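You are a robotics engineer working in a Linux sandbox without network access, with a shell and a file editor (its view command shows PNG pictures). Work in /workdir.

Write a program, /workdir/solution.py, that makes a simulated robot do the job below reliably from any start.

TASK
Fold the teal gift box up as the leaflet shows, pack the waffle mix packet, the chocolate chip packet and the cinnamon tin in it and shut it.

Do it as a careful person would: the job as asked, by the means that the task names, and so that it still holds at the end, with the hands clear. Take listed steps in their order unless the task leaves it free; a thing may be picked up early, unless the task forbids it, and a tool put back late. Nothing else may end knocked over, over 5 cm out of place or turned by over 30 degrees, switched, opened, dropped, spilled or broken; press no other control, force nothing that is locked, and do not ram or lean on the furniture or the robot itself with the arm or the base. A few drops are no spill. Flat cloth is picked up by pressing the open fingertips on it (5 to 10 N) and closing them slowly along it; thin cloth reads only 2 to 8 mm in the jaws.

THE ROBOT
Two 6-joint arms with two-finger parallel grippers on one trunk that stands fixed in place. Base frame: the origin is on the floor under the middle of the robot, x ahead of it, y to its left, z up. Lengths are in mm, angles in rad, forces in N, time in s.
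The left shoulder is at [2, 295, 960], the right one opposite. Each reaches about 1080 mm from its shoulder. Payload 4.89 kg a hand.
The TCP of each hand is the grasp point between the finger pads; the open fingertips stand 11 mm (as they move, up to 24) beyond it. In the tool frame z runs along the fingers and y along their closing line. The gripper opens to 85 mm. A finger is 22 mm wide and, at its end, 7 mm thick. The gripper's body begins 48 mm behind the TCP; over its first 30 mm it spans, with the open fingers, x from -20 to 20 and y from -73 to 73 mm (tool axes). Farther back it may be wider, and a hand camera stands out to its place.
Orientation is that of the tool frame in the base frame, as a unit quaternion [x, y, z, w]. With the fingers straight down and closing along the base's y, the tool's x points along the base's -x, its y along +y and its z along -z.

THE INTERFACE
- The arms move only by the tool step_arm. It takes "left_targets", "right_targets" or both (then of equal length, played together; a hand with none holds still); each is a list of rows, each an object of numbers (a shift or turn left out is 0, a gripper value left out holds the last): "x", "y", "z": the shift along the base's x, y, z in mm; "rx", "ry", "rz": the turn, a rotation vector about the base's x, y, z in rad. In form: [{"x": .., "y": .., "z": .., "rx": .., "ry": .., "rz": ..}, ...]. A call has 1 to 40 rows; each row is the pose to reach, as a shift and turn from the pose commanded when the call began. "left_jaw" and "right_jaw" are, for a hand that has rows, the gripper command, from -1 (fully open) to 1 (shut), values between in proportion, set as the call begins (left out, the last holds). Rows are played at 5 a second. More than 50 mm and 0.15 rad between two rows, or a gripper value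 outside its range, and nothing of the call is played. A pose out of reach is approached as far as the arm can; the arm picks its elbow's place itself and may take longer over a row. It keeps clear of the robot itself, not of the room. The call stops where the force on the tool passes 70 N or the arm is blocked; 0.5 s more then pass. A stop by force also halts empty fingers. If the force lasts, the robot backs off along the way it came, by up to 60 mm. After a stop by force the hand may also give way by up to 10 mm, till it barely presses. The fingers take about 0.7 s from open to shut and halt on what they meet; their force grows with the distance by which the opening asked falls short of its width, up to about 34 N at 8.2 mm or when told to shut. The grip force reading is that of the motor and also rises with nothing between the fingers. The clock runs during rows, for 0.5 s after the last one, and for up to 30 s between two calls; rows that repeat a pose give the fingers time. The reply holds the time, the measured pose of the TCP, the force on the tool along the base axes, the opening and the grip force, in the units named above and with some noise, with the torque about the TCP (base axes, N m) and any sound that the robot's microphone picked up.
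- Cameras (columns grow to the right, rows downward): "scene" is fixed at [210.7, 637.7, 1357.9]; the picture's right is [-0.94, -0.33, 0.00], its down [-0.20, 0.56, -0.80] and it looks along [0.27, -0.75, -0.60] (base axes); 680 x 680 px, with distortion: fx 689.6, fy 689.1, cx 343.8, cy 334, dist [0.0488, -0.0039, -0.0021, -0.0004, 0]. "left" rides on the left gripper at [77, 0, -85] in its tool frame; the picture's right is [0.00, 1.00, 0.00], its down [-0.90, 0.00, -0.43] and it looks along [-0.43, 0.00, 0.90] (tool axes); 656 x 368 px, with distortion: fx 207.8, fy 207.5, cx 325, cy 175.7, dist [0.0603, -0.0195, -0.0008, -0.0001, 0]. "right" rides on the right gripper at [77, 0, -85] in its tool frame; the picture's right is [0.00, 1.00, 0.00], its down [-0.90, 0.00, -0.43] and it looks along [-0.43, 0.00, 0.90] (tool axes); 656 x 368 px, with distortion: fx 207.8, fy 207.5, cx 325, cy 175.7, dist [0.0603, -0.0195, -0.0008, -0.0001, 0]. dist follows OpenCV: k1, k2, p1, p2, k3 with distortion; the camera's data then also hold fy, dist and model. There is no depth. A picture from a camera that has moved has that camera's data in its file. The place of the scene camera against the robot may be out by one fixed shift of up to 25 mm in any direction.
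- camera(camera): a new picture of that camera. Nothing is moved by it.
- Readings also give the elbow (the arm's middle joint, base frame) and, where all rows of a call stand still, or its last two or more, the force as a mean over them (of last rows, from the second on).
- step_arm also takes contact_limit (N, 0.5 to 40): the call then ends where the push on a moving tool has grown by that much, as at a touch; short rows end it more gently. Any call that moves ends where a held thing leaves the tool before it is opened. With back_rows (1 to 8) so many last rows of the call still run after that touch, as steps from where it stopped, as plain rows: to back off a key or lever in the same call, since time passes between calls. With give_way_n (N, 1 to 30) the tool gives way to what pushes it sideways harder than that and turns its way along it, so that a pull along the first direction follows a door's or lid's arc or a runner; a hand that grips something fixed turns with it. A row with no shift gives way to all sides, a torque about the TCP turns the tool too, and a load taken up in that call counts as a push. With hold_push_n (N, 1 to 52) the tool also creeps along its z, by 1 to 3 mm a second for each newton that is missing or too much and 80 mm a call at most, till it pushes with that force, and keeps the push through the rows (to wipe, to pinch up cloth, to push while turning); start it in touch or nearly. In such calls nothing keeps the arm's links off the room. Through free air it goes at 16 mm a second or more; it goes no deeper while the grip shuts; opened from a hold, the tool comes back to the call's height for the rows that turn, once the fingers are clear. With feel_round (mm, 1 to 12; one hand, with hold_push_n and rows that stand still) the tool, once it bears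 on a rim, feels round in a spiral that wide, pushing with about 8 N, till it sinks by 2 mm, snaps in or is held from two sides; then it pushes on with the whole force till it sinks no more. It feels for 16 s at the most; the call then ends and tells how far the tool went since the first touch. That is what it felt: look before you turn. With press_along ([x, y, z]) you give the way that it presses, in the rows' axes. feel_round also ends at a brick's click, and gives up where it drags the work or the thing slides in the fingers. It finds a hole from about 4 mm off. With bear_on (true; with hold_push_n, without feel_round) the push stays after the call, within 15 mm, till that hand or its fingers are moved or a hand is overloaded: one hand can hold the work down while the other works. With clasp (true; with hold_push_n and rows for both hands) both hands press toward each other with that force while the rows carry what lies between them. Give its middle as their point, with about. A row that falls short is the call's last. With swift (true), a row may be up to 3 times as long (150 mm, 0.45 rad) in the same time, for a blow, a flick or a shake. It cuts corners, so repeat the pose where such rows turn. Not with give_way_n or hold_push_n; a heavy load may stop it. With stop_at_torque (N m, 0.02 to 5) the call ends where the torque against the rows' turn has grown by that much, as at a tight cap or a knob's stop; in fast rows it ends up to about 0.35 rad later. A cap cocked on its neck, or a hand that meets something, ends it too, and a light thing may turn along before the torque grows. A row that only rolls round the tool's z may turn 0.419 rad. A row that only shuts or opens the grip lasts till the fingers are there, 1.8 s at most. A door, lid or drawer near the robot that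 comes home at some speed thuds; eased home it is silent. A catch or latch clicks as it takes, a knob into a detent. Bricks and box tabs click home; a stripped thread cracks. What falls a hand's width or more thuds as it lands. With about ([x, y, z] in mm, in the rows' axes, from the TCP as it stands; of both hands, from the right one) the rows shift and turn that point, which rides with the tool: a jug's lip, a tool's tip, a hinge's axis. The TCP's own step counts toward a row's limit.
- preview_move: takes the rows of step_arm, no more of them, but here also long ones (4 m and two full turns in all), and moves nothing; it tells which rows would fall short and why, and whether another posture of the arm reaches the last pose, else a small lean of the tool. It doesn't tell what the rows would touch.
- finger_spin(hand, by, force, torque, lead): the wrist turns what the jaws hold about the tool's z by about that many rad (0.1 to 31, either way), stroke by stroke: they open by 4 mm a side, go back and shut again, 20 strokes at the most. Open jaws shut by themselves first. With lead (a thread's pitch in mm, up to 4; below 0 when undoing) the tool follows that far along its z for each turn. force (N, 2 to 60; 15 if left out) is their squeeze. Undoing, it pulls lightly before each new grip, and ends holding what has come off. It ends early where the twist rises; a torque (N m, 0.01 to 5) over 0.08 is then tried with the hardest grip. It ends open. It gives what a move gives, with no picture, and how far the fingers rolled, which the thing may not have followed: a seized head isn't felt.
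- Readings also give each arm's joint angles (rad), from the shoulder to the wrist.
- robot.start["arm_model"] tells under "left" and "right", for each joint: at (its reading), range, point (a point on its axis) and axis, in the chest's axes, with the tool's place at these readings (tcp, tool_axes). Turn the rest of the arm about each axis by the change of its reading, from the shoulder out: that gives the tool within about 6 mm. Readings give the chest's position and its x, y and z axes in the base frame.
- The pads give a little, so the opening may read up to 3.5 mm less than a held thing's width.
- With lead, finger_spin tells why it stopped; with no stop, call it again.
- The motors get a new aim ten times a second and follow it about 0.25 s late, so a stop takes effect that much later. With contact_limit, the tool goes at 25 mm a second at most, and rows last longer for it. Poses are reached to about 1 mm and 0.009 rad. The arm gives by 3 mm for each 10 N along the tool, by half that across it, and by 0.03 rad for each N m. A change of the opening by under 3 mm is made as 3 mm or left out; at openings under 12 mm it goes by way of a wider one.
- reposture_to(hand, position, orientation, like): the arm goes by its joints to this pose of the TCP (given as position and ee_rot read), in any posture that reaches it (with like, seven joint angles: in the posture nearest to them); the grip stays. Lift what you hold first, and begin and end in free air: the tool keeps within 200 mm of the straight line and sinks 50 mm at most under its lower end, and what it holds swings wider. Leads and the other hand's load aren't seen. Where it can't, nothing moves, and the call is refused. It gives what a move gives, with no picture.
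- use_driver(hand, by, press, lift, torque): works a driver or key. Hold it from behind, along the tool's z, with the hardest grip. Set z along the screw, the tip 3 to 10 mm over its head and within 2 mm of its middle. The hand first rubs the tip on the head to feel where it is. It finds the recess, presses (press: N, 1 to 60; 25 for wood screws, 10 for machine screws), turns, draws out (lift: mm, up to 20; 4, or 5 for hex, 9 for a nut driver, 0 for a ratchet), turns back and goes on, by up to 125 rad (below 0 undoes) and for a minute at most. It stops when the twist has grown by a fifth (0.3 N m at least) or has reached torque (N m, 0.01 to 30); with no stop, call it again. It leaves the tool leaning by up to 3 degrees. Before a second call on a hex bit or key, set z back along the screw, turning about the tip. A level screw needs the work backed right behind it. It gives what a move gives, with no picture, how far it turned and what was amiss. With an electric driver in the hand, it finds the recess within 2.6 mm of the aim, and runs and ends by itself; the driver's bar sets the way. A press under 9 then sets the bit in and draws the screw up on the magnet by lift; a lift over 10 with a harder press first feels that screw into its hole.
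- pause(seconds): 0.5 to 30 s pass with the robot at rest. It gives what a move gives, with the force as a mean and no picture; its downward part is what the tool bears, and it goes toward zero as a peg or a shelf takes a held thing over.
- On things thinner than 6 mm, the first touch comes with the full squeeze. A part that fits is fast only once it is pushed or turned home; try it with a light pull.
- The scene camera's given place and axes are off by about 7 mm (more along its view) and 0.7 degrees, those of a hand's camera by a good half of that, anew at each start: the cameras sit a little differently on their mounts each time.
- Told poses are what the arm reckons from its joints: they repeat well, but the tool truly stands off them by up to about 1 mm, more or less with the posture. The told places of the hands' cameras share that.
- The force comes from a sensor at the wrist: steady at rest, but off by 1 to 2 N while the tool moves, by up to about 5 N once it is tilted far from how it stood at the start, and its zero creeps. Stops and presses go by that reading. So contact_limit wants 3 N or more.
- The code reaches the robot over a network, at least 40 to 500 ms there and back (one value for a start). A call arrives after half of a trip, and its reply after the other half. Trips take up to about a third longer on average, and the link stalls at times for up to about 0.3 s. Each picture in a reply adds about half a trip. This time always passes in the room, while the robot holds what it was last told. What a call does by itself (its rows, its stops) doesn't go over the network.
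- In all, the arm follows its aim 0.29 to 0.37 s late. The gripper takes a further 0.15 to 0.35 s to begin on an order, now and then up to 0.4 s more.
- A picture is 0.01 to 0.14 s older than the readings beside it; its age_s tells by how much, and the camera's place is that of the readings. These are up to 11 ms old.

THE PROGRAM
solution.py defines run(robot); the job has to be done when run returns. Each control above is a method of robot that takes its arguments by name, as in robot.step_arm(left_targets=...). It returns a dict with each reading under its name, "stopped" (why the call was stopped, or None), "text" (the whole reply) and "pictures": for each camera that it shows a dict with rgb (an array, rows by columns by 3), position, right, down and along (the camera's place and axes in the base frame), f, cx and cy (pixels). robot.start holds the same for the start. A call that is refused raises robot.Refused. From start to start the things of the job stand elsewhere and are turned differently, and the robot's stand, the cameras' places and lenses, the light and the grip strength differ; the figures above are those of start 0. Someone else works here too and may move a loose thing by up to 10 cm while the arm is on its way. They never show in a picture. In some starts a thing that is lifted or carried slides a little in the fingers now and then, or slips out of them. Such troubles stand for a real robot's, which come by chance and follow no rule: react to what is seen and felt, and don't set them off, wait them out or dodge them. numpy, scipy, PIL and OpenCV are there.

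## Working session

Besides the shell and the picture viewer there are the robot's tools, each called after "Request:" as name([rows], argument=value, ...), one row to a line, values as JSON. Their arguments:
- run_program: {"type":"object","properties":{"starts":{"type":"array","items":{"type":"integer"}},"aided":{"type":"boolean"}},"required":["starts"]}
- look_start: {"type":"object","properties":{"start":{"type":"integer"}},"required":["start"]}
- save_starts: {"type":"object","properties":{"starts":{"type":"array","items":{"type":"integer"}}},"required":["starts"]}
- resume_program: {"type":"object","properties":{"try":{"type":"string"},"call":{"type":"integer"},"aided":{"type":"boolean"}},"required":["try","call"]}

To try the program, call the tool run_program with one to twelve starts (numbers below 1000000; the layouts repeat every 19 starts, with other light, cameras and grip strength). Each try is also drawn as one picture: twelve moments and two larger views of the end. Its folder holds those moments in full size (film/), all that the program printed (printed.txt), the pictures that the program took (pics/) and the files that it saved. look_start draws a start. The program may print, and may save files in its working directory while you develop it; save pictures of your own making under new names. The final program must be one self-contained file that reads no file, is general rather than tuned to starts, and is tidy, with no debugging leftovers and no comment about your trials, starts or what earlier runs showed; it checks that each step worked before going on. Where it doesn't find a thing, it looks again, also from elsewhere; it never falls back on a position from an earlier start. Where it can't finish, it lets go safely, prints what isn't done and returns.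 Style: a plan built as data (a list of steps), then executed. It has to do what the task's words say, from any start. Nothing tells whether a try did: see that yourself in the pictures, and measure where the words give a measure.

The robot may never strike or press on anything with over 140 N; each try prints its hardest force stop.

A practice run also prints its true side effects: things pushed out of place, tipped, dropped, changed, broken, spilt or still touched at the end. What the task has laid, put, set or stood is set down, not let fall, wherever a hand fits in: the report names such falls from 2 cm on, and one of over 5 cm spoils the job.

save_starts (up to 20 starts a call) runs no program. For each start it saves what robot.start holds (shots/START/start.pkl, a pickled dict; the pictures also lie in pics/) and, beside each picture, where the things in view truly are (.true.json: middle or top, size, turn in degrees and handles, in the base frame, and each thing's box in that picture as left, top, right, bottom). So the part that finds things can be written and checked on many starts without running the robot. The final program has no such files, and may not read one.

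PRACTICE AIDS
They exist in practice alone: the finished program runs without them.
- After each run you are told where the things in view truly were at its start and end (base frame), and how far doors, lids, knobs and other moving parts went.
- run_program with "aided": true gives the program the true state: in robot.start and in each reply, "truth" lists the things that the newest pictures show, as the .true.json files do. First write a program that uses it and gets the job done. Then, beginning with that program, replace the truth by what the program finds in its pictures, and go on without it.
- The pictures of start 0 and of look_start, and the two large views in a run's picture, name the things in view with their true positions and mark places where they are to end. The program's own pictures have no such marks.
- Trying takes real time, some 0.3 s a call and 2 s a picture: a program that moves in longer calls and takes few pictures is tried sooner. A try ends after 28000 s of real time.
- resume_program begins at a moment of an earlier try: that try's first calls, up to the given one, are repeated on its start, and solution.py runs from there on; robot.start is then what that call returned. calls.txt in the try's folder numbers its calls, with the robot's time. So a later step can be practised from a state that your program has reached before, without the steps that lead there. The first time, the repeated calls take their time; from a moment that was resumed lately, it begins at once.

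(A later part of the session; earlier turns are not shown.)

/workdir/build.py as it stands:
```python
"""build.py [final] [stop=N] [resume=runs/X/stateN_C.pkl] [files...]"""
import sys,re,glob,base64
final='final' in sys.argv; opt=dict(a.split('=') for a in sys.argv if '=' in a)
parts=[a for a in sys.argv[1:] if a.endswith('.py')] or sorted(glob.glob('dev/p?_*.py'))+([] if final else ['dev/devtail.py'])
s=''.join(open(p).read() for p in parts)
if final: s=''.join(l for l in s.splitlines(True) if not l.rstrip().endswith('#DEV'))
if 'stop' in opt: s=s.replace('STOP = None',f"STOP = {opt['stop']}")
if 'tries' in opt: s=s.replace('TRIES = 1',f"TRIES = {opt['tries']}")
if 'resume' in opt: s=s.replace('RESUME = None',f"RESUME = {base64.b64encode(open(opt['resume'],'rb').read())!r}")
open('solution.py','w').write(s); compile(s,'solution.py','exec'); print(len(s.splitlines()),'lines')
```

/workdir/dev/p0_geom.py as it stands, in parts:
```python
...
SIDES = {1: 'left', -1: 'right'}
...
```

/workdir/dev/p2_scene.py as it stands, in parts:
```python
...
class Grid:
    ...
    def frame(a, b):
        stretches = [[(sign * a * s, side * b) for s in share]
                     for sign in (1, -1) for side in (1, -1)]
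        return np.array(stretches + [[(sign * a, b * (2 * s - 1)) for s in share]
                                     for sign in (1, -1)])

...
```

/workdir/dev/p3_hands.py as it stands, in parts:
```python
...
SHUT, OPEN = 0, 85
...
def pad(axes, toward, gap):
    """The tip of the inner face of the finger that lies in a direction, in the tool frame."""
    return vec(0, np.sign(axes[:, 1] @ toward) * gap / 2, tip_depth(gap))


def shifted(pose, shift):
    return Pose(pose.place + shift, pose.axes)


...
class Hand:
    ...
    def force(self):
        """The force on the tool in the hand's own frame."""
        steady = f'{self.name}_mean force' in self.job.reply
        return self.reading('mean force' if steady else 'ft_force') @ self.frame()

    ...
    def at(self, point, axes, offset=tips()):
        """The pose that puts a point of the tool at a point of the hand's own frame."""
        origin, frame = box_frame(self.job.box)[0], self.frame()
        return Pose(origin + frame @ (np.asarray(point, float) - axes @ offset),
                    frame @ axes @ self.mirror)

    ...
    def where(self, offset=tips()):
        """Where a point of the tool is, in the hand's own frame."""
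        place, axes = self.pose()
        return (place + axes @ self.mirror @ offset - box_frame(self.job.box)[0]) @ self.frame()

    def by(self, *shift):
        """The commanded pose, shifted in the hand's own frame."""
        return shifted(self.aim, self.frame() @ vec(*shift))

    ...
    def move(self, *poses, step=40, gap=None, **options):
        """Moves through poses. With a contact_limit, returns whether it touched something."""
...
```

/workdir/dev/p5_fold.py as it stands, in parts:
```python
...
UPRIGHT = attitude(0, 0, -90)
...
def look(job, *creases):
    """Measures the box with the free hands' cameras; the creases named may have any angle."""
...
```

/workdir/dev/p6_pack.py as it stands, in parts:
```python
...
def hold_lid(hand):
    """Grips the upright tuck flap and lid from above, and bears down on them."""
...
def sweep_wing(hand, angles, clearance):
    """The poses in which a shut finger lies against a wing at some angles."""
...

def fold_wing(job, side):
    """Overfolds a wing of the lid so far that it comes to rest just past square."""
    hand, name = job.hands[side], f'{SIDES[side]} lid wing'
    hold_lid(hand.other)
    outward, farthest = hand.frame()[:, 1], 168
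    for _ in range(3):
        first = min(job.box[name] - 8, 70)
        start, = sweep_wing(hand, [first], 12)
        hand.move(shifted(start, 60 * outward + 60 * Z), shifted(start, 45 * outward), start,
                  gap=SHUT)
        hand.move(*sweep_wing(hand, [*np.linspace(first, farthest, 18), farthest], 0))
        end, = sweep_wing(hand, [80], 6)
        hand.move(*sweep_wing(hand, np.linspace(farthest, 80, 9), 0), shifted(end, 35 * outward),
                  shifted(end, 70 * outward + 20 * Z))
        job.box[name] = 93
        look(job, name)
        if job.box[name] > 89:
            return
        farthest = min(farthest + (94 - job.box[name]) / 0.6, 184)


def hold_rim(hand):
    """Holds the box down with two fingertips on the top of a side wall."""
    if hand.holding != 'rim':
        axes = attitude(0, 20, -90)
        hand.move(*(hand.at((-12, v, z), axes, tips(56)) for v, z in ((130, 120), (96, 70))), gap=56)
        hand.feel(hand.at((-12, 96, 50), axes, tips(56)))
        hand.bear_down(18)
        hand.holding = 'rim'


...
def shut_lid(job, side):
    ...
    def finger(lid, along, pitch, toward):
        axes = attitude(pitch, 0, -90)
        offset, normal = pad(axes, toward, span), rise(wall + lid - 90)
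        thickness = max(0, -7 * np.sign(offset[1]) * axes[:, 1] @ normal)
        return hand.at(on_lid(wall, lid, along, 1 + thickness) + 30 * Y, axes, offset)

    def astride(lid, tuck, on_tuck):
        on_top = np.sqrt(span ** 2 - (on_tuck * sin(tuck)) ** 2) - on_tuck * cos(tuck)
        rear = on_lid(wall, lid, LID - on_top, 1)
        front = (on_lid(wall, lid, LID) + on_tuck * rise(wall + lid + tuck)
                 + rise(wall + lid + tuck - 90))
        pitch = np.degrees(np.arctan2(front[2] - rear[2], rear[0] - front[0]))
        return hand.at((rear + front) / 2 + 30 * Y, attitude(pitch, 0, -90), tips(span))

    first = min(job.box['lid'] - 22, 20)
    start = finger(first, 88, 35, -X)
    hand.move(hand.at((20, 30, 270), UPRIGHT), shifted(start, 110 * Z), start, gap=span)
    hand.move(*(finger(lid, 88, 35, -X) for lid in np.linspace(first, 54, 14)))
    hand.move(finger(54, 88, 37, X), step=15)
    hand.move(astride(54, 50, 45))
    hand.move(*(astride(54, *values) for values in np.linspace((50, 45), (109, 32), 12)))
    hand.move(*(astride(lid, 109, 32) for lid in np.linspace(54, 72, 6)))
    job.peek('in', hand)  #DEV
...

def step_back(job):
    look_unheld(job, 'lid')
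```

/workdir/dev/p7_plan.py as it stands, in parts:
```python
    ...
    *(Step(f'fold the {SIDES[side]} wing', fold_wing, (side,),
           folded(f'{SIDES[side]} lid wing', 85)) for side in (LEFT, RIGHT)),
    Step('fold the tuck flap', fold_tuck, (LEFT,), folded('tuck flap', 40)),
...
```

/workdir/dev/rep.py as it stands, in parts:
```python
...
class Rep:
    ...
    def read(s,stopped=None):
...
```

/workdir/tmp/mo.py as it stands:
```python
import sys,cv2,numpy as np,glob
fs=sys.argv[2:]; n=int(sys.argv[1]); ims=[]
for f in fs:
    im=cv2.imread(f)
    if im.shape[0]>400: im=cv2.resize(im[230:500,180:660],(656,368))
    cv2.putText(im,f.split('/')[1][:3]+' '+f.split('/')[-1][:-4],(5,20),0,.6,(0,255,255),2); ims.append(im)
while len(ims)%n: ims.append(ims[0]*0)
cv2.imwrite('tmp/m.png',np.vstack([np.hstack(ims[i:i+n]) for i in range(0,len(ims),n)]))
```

```bash
cd /workdir; cat > lg.sh <<'EOF'
# lg.sh run start [from-step] ; B=1 keeps body angles
F='s/xxxx//'; [ -z "$B" ] && F='s/ (l|r)(fe|be|ow|wt|iw)=[-0-9]+\??( |$)/ /g; s/ (l|r)(fe|be|ow|wt|iw)=[-0-9]+\??( |$)/ /g; s/ (l|r)(fe|be)=[-0-9]+\([0-9]+\)//g'
awk -v s="===== ${3:-0} " 'index($0,s){f=1} f' runs/$1_start$2/log.txt | grep -v "carried" | sed -E "s/; the commanded pose is now the measured one//; s/ n=[0-9]+//; s/stopped in row ([0-9]+) \([a-z]+ hand\)/stop r\1/; $F; s/  +/ /g" | cut -c1-${W:-200}
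EOF
sh lg.sh 045 37 14;  P=runs/045_start37/pics; python3 tmp/mo.py 2 $(ls $P/*.png | tail -5 | head -4)
```

```text
[362] ===== 14 pack the cinnamon tin t 672 real 0
[368] saw cinn [675.5 207.5] 0 score 0.49 err [-1.5 1.5] -9 tilt 0
[372] gripped cinnamon tin left -30 40.3 16.6
[376] LOOK right [480.6 4.8 -1.1] err [-0.4 0.8 -0.1] 0.98 fw=89 bw=91 lid=-5(-2) low=86(90) rbe=87? 
[381] down [31.4 -9.9 9.5] [-1. 1.4 0. ] True
[385] saw cinn [512.9 -3.8] 0 score 0.93 err [-1.1 2.2] -38 tilt 0
[385] packed cinnamon tin [32.5 -8. ] 0.9
[385] ===== 15 fold the left wing t 716 real 49
[388] LOOK left right [480.3 4.5 -1.1] err [-0.7 0.5 -0.1] 0.93 fw=89? bw=91? lid=-5(-2) rfe=85? riw=90(94)
[393] pinched lid 1.9 36.9 [-0. 0.2 0.7]
[400] LOOK left [478. 3.9 -1.4] err [-1. -0.1 -0.4] 0.97 fw=90 bw=90 llw=93(85) rwt=88 riw=90(94)
[400] ===== 16 fold the right wing t 746 real 124
[405] LOOK left right [478.8 4.8 -1.1] err [-0.2 0.8 -0.1] 0.92 fw=89? bw=91 llw=92(85) rwt=88 riw=90(94)
[410] pinched lid 1.9 37.0 [-0.3 -0.1 -0.1]
[417] LOOK right [479.3 5.1 -1.2] err [-0.7 2.1 -0.2] 0.99 fw=89 bw=90 low=87(90) llw=92(85) rwt=88 riw=90(94) rlw=92(86)
[417] ===== 17 fold the tuck flap t 781 real 209
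[423] pinched lid 1.9 36.3 [-0.4 -0.3 -0.5]
[430] LOOK left [480.6 3.7 -1.8] err [-1.4 -0.3 0.2] 1.00 fw=89 bw=89 lid=-2 tf=54 lwt=89 llw=92(85) rwt=88 riw=90(94) rlw=91(86)
[430] ===== 18 shut the lid t 806 real 285
[438] peek in [ 0.4 0.3 -0.2] lid=68 tf=108 [-0.9 1. 1.8]
[441] peek freed [0.4 0.3 0.8] lid=71 tf=60 [ 0.4 -1.8 -0.1]
[443] pressed [-33.3 30. 60.8] [-0.8 -2. 1.1]
[446] LOOK left [480.7 4.3 -1.3] err [-0.3 0.3 -0.3] 0.70 fw=91 bw=92 lid=54 tf=90(51) lwt=89 llw=92(88) row=88(90) rlw=91
[446] TROUBLE the check afterwards failed require:929
```

View /workdir/tmp/m.png

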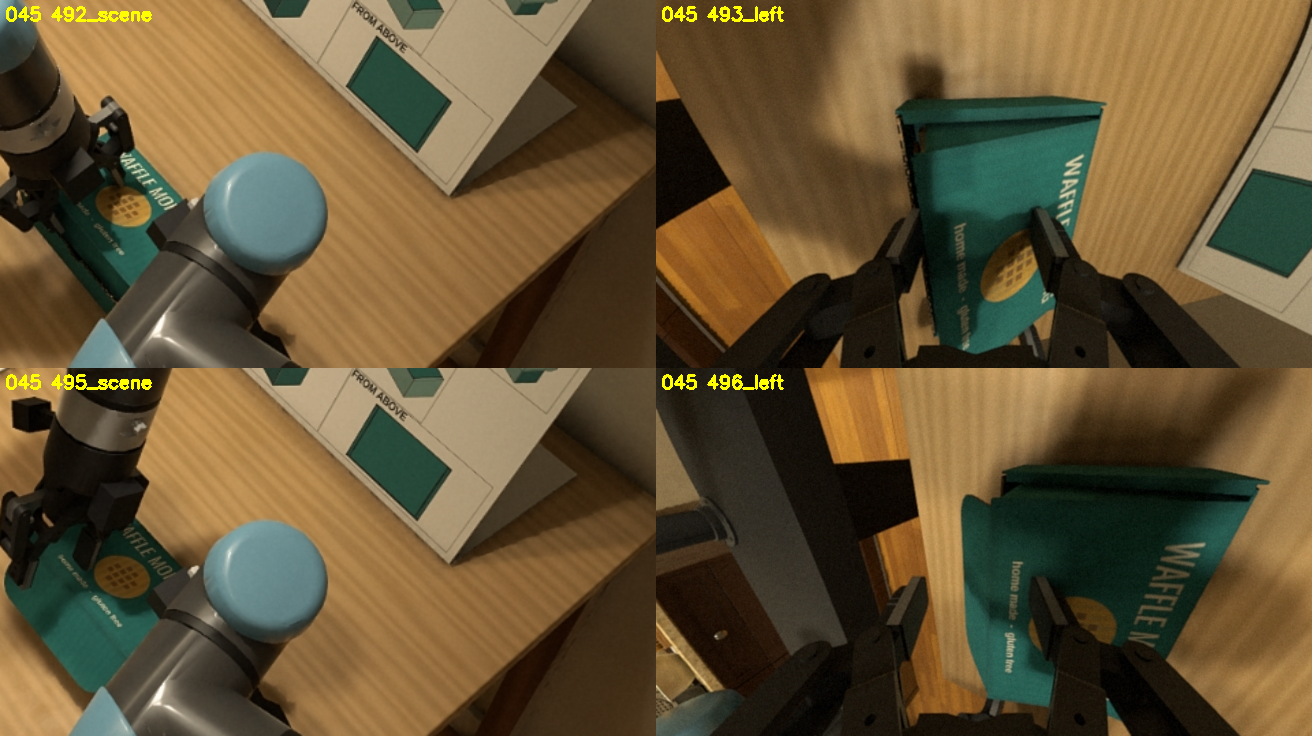

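```bash
cd /workdir; python3 - <<'EOF'
p='dev/p6_pack.py'; s=open(p).read()
a=s.index("def fold_wing("); b=s.index("def hold_rim(")
s=s[:a]+'''def fold_wing(job, side):
    """Overfolds a wing of the lid so far that it comes to rest about square."""
    hand, name = job.hands[side], f'{SIDES[side]} lid wing'
    hold_lid(hand.other)
    outward, first, farthest = hand.frame()[:, 1], min(job.box[name] - 8, 60), 170
    start, = sweep_wing(hand, [first], 12)
    end, = sweep_wing(hand, [78], 6)
    hand.move(shifted(start, 60 * outward + 60 * Z), shifted(start, 45 * outward), start, gap=SHUT)
    hand.move(*sweep_wing(hand, [*np.linspace(first, farthest, 18), farthest], 0))
    hand.move(*sweep_wing(hand, np.linspace(farthest, 78, 9), 0), shifted(end, 35 * outward),
              shifted(end, 70 * outward + 20 * Z))
    job.box[name] = 91
    look(job, name)


'''+s[b:]
a=s.index("    first = min(job.box['lid'] - 22, 20)"); b=s.index("def step_back(")
s=s[:a]+'''    if job.box['lid'] < 70:
        first = min(job.box['lid'] - 22, 20)
        start = finger(first, 88, 35, -X)
        hand.move(hand.at((20, 30, 270), UPRIGHT), shifted(start, 110 * Z), start, gap=span)
        hand.move(*(finger(lid, 88, 35, -X) for lid in np.linspace(first, 54, 14)))
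        hand.move(finger(54, 88, 37, X), step=15)
        hand.move(astride(54, 50, 45))
        stages = [(54, 50, 45), (54, 109, 32), (70, 109, 32), (76, 105, 24), (83, 98, 12)]
        for start, end in zip(stages, stages[1:]):
            hand.move(*(astride(*stage) for stage in np.linspace(start, end, 9)[1:]))
            job.peek(str(end), hand)  #DEV
    else:
        hand.move(finger(30, 90, 0, X), finger(65, 90, 0, X), gap=span)
    hand.move(finger(85, 90, 0, X), step=8)
    job.peek('slid', hand)  #DEV
    hand.move(finger(98, 90, 0, X), step=1.5, contact_limit=8)
    job.note('pressed', hand.where(pad(UPRIGHT, X, span)), hand.force())  #DEV
    hand.move(hand.by(0, 0, 90))
    job.box.update({'lid': 180 - wall, 'tuck flap': 90})
    look(job, 'lid', 'tuck flap')


'''+s[b:]
open(p,'w').write(s)
p='dev/p7_plan.py'; s=open(p).read()
s=s.replace("lid wing', 85))","lid wing', 72))")
open(p,'w').write(s)
EOF
python3 build.py resume=runs/045_start37/state18_430.pkl
```

```text
1996 lines
```

Request:
resume_program(try="045_start37", call=430, aided=true)

```text
start 37: the program ran to its end; ended at 841 s after 28 calls; force stops 0; side effects: none; picture: runs/046_start37/film.png
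truly, at the start (base frame, mm): teal gift box middle [509.0, -94.0, 741.0], turned -128.0 degrees; waffle mix packet middle [658.0, 281.0, 749.0], turned -154.0 degrees; teal gift box inside top [512.0, -96.0, 742.0], turned -128.0 degrees; chocolate chip packet middle [710.0, -125.0, 750.0], turned -103.0 degrees; cinnamon tin middle [616.0, -247.0, 750.0], turned 129.0 degrees; teal gift box left front ear middle [514.0, 47.0, 741.0], turned to -0.0 degrees (shut 90.0, open 0.0); teal gift box left inner wall middle [622.0, 49.0, 741.0], turned to 0.0 degrees (shut 90.0, open 0.0); teal gift box left wall top middle [603.0, 25.0, 741.0], turned to 0.0 degrees (shut 90.0, open 0.0); teal gift box left outer wall middle [583.0, 1.0, 741.0], turned to 0.0 degrees (shut 90.0, open 0.0); teal gift box right lid wing middle [578.0, -281.0, 741.0], turned to 0.0 degrees (shut 90.0, open 0.0); teal gift box front wall middle [443.0, -41.0, 741.0], turned to -0.0 degrees (shut 90.0, open 0.0); teal gift box left back ear middle [644.0, -57.0, 741.0], turned to 0.0 degrees (shut 90.0, open 0.0); teal gift box tuck flap middle [705.0, -248.0, 741.0], turned to 0.0 degrees (shut 90.0, open 0.0); teal gift box lid middle [641.0, -198.0, 741.0], turned to -0.0 degrees (shut 90.0, open 0.0); sausage patty middle [547.0, 391.0, 753.0], turned -87.0 degrees; teal gift box right back ear middle [504.0, -234.0, 741.0], turned to 0.0 degrees (shut 90.0, open 0.0)
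truly, at the end (base frame, mm): chocolate chip packet middle [461.0, -49.0, 750.0], turned -178.0 degrees; teal gift box left wall top middle [484.0, 93.0, 799.0], turned to 89.3 degrees (shut 90.0, open 0.0); teal gift box right wall top middle [479.0, -85.0, 799.0], turned to 85.4 degrees (shut 90.0, open 0.0); teal gift box left lid wing middle [480.0, 87.0, 784.0], turned to 88.1 degrees (shut 90.0, open 0.0); teal gift box right lid wing middle [475.0, -79.0, 784.0], turned to 88.8 degrees (shut 90.0, open 0.0); teal gift box lid middle [482.0, 4.0, 806.0], turned to 82.2 degrees (shut 90.0, open 0.0); teal gift box left outer wall middle [484.0, 95.0, 770.0], turned to 89.6 degrees (shut 90.0, open 0.0); teal gift box left inner wall middle [484.0, 90.0, 771.0], turned to 90.8 degrees (shut 90.0, open 0.0); teal gift box right outer wall middle [479.0, -87.0, 770.0], turned to 89.6 degrees (shut 90.0, open 0.0); teal gift box tuck flap middle [427.0, 5.0, 786.0], turned to 96.5 degrees (shut 90.0, open 0.0); teal gift box back wall middle [537.0, 2.0, 770.0], turned to 91.0 degrees (shut 90.0, open 0.0); teal gift box front wall middle [425.0, 5.0, 770.0], turned to 89.5 degrees (shut 90.0, open 0.0); cheese square middle [464.0, 391.0, 751.0], turned -87.0 degrees; sausage patty middle [547.0, 391.0, 753.0], turned -87.0 degrees; egg round middle [381.0, 391.0, 753.0], turned -87.0 degrees; tomato slice middle [630.0, 391.0, 752.0], turned -87.0 degrees
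truly, parts that move: teal gift box left front ear turns from 90 (shut) to 0 (open) degrees: -0 at the start, -0 to -0 on the way, -0 at the end; teal gift box left inner wall turns from 90 (shut) to 0 (open) degrees: 0 at the start, 0 to 90.9 on the way, 90.8 at the end; teal gift box left wall top turns from 90 (shut) to 0 (open) degrees: 0 at the start, 0 to 89.4 on the way, 89.3 at the end; teal gift box left outer wall turns from 90 (shut) to 0 (open) degrees: 0 at the start, 0 to 89.6 on the way, 89.6 at the end; teal gift box right lid wing turns from 90 (shut) to 0 (open) degrees: 0 at the start, -0.4 to 164 on the way, 88.8 at the end; teal gift box front wall turns from 90 (shut) to 0 (open) degrees: -0 at the start, -0 to 89.5 on the way, 89.5 at the end; teal gift box left back ear turns from 90 (shut) to 0 (open) degrees: 0 at the start, 0 to 89.5 on the way, 89.5 at the end; teal gift box tuck flap turns from 90 (shut) to 0 (open) degrees: 0 at the start, -1.7 to 107.9 on the way, 96.5 at the end
take the hands away: the check afterwards failed
```

```bash
cd /workdir && sh lg.sh 046 37 18 && ls runs/046_start37 runs/046_start37/pics | head -80
```

```text
[430] ===== 18 shut the lid t 806 real 0
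[437] peek (54, 109, 32) [ 0.4 0.3 -0.2] lid=52 tf=105 [-2.4 -0.3 2.7]
[440] peek (70, 109, 32) [ 0.4 0.3 -0.2] lid=67 tf=108 [-1.4 0.9 2.1]
[443] peek (76, 105, 24) [ 0.4 0.3 -0.2] lid=70 tf=105 [-1.2 1.6 3.5]
[446] peek (83, 98, 12) [ 0.4 0.3 -0.2] lid=76 tf=100 [-1.4 1.2 3.7]
[449] peek slid [ 0.4 0.3 -0.2] lid=82 tf=97 [ 0.6 -1.1 -0.5]
[450] pressed [-31.5 30.2 69.8] [-0.5 -0.3 1.5]
[453] LOOK left [480.5 4. -1.5] err [-0.5 -0. 0.5] 0.99 fw=90 bw=91 lid=84 tf=90(96) lwt=89 llw=92(88) rwt=88 rlw=91
[453] ===== 19 take the hands away t 835 real 99
[454] # right stop r3: the held thing left the tool [-12.6 93.8 129.7] F [ 0.7 -0.9 -0.5]
[458] LOOK left right [480.8 5.2 -1.5] err [-0.2 1.2 0.5] 0.99 fw=90 bw=91 lid=83 tf=90(96) llw=92(88) rwt=88 rlw=91(89)
[458] TROUBLE the check afterwards failed require:929
runs/046_start37:
calls.txt
film
film.png
log.txt
look453.pkl
look458.pkl
pics
printed.txt
solution.py
state18_430.pkl
state19_453.pkl

runs/046_start37/pics:
486_left.json
486_left.png
492_scene.json
492_scene.png
493_left.json
493_left.png
495_scene.json
495_scene.png
496_left.json
496_left.png
498_scene.json
498_scene.png
499_left.json
499_left.png
501_scene.json
501_scene.png
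502_left.json
502_left.png
504_scene.json
504_scene.png
505_left.json
505_left.png
509_left.json
509_left.png
513_left.json
513_left.png
514_right.json
514_right.png
```

```bash
cd /workdir && wc -l dev/*.py && cat dev/p6_pack.py
```

```text
    77 dev/devtail.py
    21 dev/e.py
    27 dev/e1.py
    27 dev/e2.py
    16 dev/e3.py
   187 dev/p0_geom.py
   201 dev/p1_vision.py
   287 dev/p2_scene.py
   220 dev/p3_hands.py
   355 dev/p4_setup.py
   387 dev/p5_fold.py
   203 dev/p6_pack.py
    79 dev/p7_plan.py
    10 dev/r.py
   175 dev/rep.py
   230 dev/st.py
   230 dev/st_037.py
    46 dev/tv.py
    23 dev/viz.py
   115 dev/xlib.py
  2916 total


# ---------------------------------------------------------------- packing

# Where in the box each item is set down (u, v), and the v to which it is then pushed. The
# gripper is too wide to set things down at the sides, and the last few millimetres beside
# the side walls stay free for the lid's wings.
BERTHS = {WAFFLE: (-10, 25, 49), CHOCOLATE: (-17, -28, -52), TIN: (31, -10, -10)}


def in_box(job, place):
    """A place of the base frame in the box's u and v."""
    return (place - job.place()) @ turn(Z, job.box['heading'])[:2, :2]


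def is_packed(job, item):
    return bool(np.all(np.abs(in_box(job, job.sightings[item].place)) < (HALF_U, HALF_V)))


def holding_at(hand, item, u, v, lift, roll=0):
    """The pose for a held item at a place of the hand's own frame, its underside lifted so far."""
    return hand.at((u, v, 7 + lift), turn(Z, roll) @ attitude(GRASP_TILT), tips(item.width))


def push_aside(hand, item, u, v, goal):
    """Pushes an item across the floor of the box with the shut fingers."""
    way = np.sign(goal - v)
    start, end = v - way * (item.width / 2 + 17), goal - way * (item.width / 2 + 11.5)
    axes = attitude(-8)
    hand.move(*(hand.at((u, start, z), axes) for z in (90, 50, 26)), gap=SHUT)
    require(not hand.move(hand.at((u, start, 7), axes), step=4, contact_limit=4),
            f'a finger met the {item.name}')
    hand.move(hand.at((u, end, 7), axes), step=5)
    hand.move(hand.by(0, -3 * way, 0), hand.by(0, -3 * way, 90))


def look_into_box(hand, item):
    """Finds an item that was set down in the box; if it doesn't show, its berth is taken."""
    job, pose = hand.job, hand.at((-5, 45, 345), UPRIGHT, CAMERA)
    hand.move(hand.by(-10, 0, 150), pose, pose, gap=OPEN)
    berth = placed([BERTHS[item][::2]], job.place(), job.box['heading'])[0]
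    job.sightings[item] = (look_for(job, item, hand.view(), berth, 90)
                           or Sighting(berth, job.box['heading'], 0))


def pack(job, item):
    """Carries an item low round the box, over a side wall and down to its berth."""
    for hand in job.hands.values():
        withdraw(hand)
    if is_packed(job, item):
        return
    hand = pick(job, item)
    carry(hand, hand.by(0, 0, CARRY))
    u, v, _ = hand.where(tips(item.width))
    v = max(v, 210)
    carry(hand, hand.by(0, v - hand.where(tips(item.width))[1], 0),
          holding_at(hand, item, u, v, CARRY, -45), holding_at(hand, item, 0, 210, CARRY, -45),
          holding_at(hand, item, 0, 190, CARRY))
    look(job)
    u, v, goal = BERTHS[item] * vec(1, hand.sign, hand.sign)
    over = max(u, 0)
    carry(hand, holding_at(hand, item, 0, 145, CARRY), holding_at(hand, item, 0, 140, 68),
          holding_at(hand, item, over, v, 68))
    job.sightings[item] = Sighting(hand.pose().place[:2], job.box['heading'], 0)
    require(not hand.move(holding_at(hand, item, over, v, 24), step=5, contact_limit=4),
            f'the {item.name} met the rim of the box')
    if not hand.move(holding_at(hand, item, over, v, 7), step=3, contact_limit=4):
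        carry(hand, holding_at(hand, item, u, v, 7))
    set_down(hand, 6)
    hand.move(hand.by(0, 0, 20), hand.by(0, 0, 90))
    if goal != v:
        push_aside(hand, item, u, v, goal)
    look_into_box(hand, item)
    job.note('packed', item.name, in_box(job, job.sightings[item].place), job.sightings[item].score)  #DEV


# ---------------------------------------------------------------- the lid

def lid_crease(job):
    return on_lid(job.box['back wall'], 0, 0)


def hold_lid(hand):
    """Grips the upright tuck flap and lid from above, and bears down on them."""
    job = hand.job
    if hand.holding == 'lid':
        return
    look_unheld(job, 'lid', 'tuck flap')
    top = on_lid(job.box['back wall'], job.box['lid'], 130)[0]
    u, _, z = lid_crease(job)
    hand.move(hand.at((top, 45, 255), UPRIGHT), hand.at((top, 45, 162), UPRIGHT), gap=OPEN)
    hand.grip(13)
    hand.move(hand.at((u, 45, z + 97), UPRIGHT))
    hand.feel(hand.at((u, 45, z + 82), UPRIGHT))
    pinch(hand, 'lid')
    hand.stay(4, hold_push_n=15, bear_on=True)
    job.box['lid'] = 91 - job.box['back wall']


def sweep_wing(hand, angles, clearance):
    """The poses in which a shut finger lies against a wing at some angles."""
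    poses = []
    for angle in angles:
        along, behind = turn(Z, angle) @ Y, turn(Z, angle) @ X
        axes = turn(Z, np.interp(angle, (0, 170), (-25, 35))) @ attitude(0, 50)
        reach = np.abs(behind @ axes) @ (11, 7, 0) + CARD / 2 + clearance
        point = lid_crease(hand.job) + vec(0, WING_V, 70) + 33 * along + reach * behind
        poses.append(hand.at(point, axes))
    return poses


def fold_wing(job, side):
    """Overfolds a wing of the lid so far that it comes to rest about square."""
    hand, name = job.hands[side], f'{SIDES[side]} lid wing'
    hold_lid(hand.other)
    outward, first, farthest = hand.frame()[:, 1], min(job.box[name] - 8, 60), 170
    start, = sweep_wing(hand, [first], 12)
    end, = sweep_wing(hand, [78], 6)
    hand.move(shifted(start, 60 * outward + 60 * Z), shifted(start, 45 * outward), start, gap=SHUT)
    hand.move(*sweep_wing(hand, [*np.linspace(first, farthest, 18), farthest], 0))
    hand.move(*sweep_wing(hand, np.linspace(farthest, 78, 9), 0), shifted(end, 35 * outward),
              shifted(end, 70 * outward + 20 * Z))
    job.box[name] = 91
    look(job, name)


def hold_rim(hand):
    """Holds the box down with two fingertips on the top of a side wall."""
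    if hand.holding != 'rim':
        axes = attitude(0, 20, -90)
        hand.move(*(hand.at((-12, v, z), axes, tips(56)) for v, z in ((130, 120), (96, 70))), gap=56)
        hand.feel(hand.at((-12, 96, 50), axes, tips(56)))
        hand.bear_down(18)
        hand.holding = 'rim'


def fold_tuck(job, side):
    """Twists the tuck flap over, while leaning the lid back against the twist."""
    hand = job.hands[side]
    hold_lid(hand)
    hold_rim(hand.other)
    wall = job.box['back wall']

    def fingers(lid, tuck, along=8):
        return hand.at(on_lid(wall, lid, LID) + along * rise(wall + lid + tuck) + 45 * Y,
                       attitude(90 - wall - lid - tuck, 0, -90))

    upright = 90 - wall
    hand.grip(13)
    hand.move(fingers(upright, 0))
    pinch(hand, 'lid')
    hand.move(*(fingers(*angles) for angles in np.linspace((upright, 0), (-28, 112), 16)))
    hand.move(*(fingers(*angles) for angles in np.linspace((-28, 112), (-12, 58), 8)))
    hand.grip(35)
    hand.move(fingers(-12, 58, 75))
    hand.holding = None
    job.box.update({'lid': -3, 'tuck flap': 54})
    look(job, 'lid', 'tuck flap')


def shut_lid(job, side):
    """Brings the lid down with one finger, while the other steers the tuck flap inside."""
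    hand, wall, span = job.hands[side], job.box['back wall'], 60
    hold_rim(hand.other)

    def finger(lid, along, pitch, toward):
        axes = attitude(pitch, 0, -90)
        offset, normal = pad(axes, toward, span), rise(wall + lid - 90)
        thickness = max(0, -7 * np.sign(offset[1]) * axes[:, 1] @ normal)
        return hand.at(on_lid(wall, lid, along, 1 + thickness) + 30 * Y, axes, offset)

    def astride(lid, tuck, on_tuck):
        on_top = np.sqrt(span ** 2 - (on_tuck * sin(tuck)) ** 2) - on_tuck * cos(tuck)
        rear = on_lid(wall, lid, LID - on_top, 1)
        front = (on_lid(wall, lid, LID) + on_tuck * rise(wall + lid + tuck)
                 + rise(wall + lid + tuck - 90))
        pitch = np.degrees(np.arctan2(front[2] - rear[2], rear[0] - front[0]))
        return hand.at((rear + front) / 2 + 30 * Y, attitude(pitch, 0, -90), tips(span))

    if job.box['lid'] < 70:
        first = min(job.box['lid'] - 22, 20)
        start = finger(first, 88, 35, -X)
        hand.move(hand.at((20, 30, 270), UPRIGHT), shifted(start, 110 * Z), start, gap=span)
        hand.move(*(finger(lid, 88, 35, -X) for lid in np.linspace(first, 54, 14)))
        hand.move(finger(54, 88, 37, X), step=15)
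        hand.move(astride(54, 50, 45))
        stages = [(54, 50, 45), (54, 109, 32), (70, 109, 32), (76, 105, 24), (83, 98, 12)]
        for start, end in zip(stages, stages[1:]):
            hand.move(*(astride(*stage) for stage in np.linspace(start, end, 9)[1:]))
            job.peek(str(end), hand)  #DEV
    else:
        hand.move(finger(30, 90, 0, X), finger(65, 90, 0, X), gap=span)
    hand.move(finger(85, 90, 0, X), step=8)
    job.peek('slid', hand)  #DEV
    hand.move(finger(98, 90, 0, X), step=1.5, contact_limit=8)
    job.note('pressed', hand.where(pad(UPRIGHT, X, span)), hand.force())  #DEV
    hand.move(hand.by(0, 0, 90))
    job.box.update({'lid': 180 - wall, 'tuck flap': 90})
    look(job, 'lid', 'tuck flap')


def step_back(job):
    look_unheld(job, 'lid')
```

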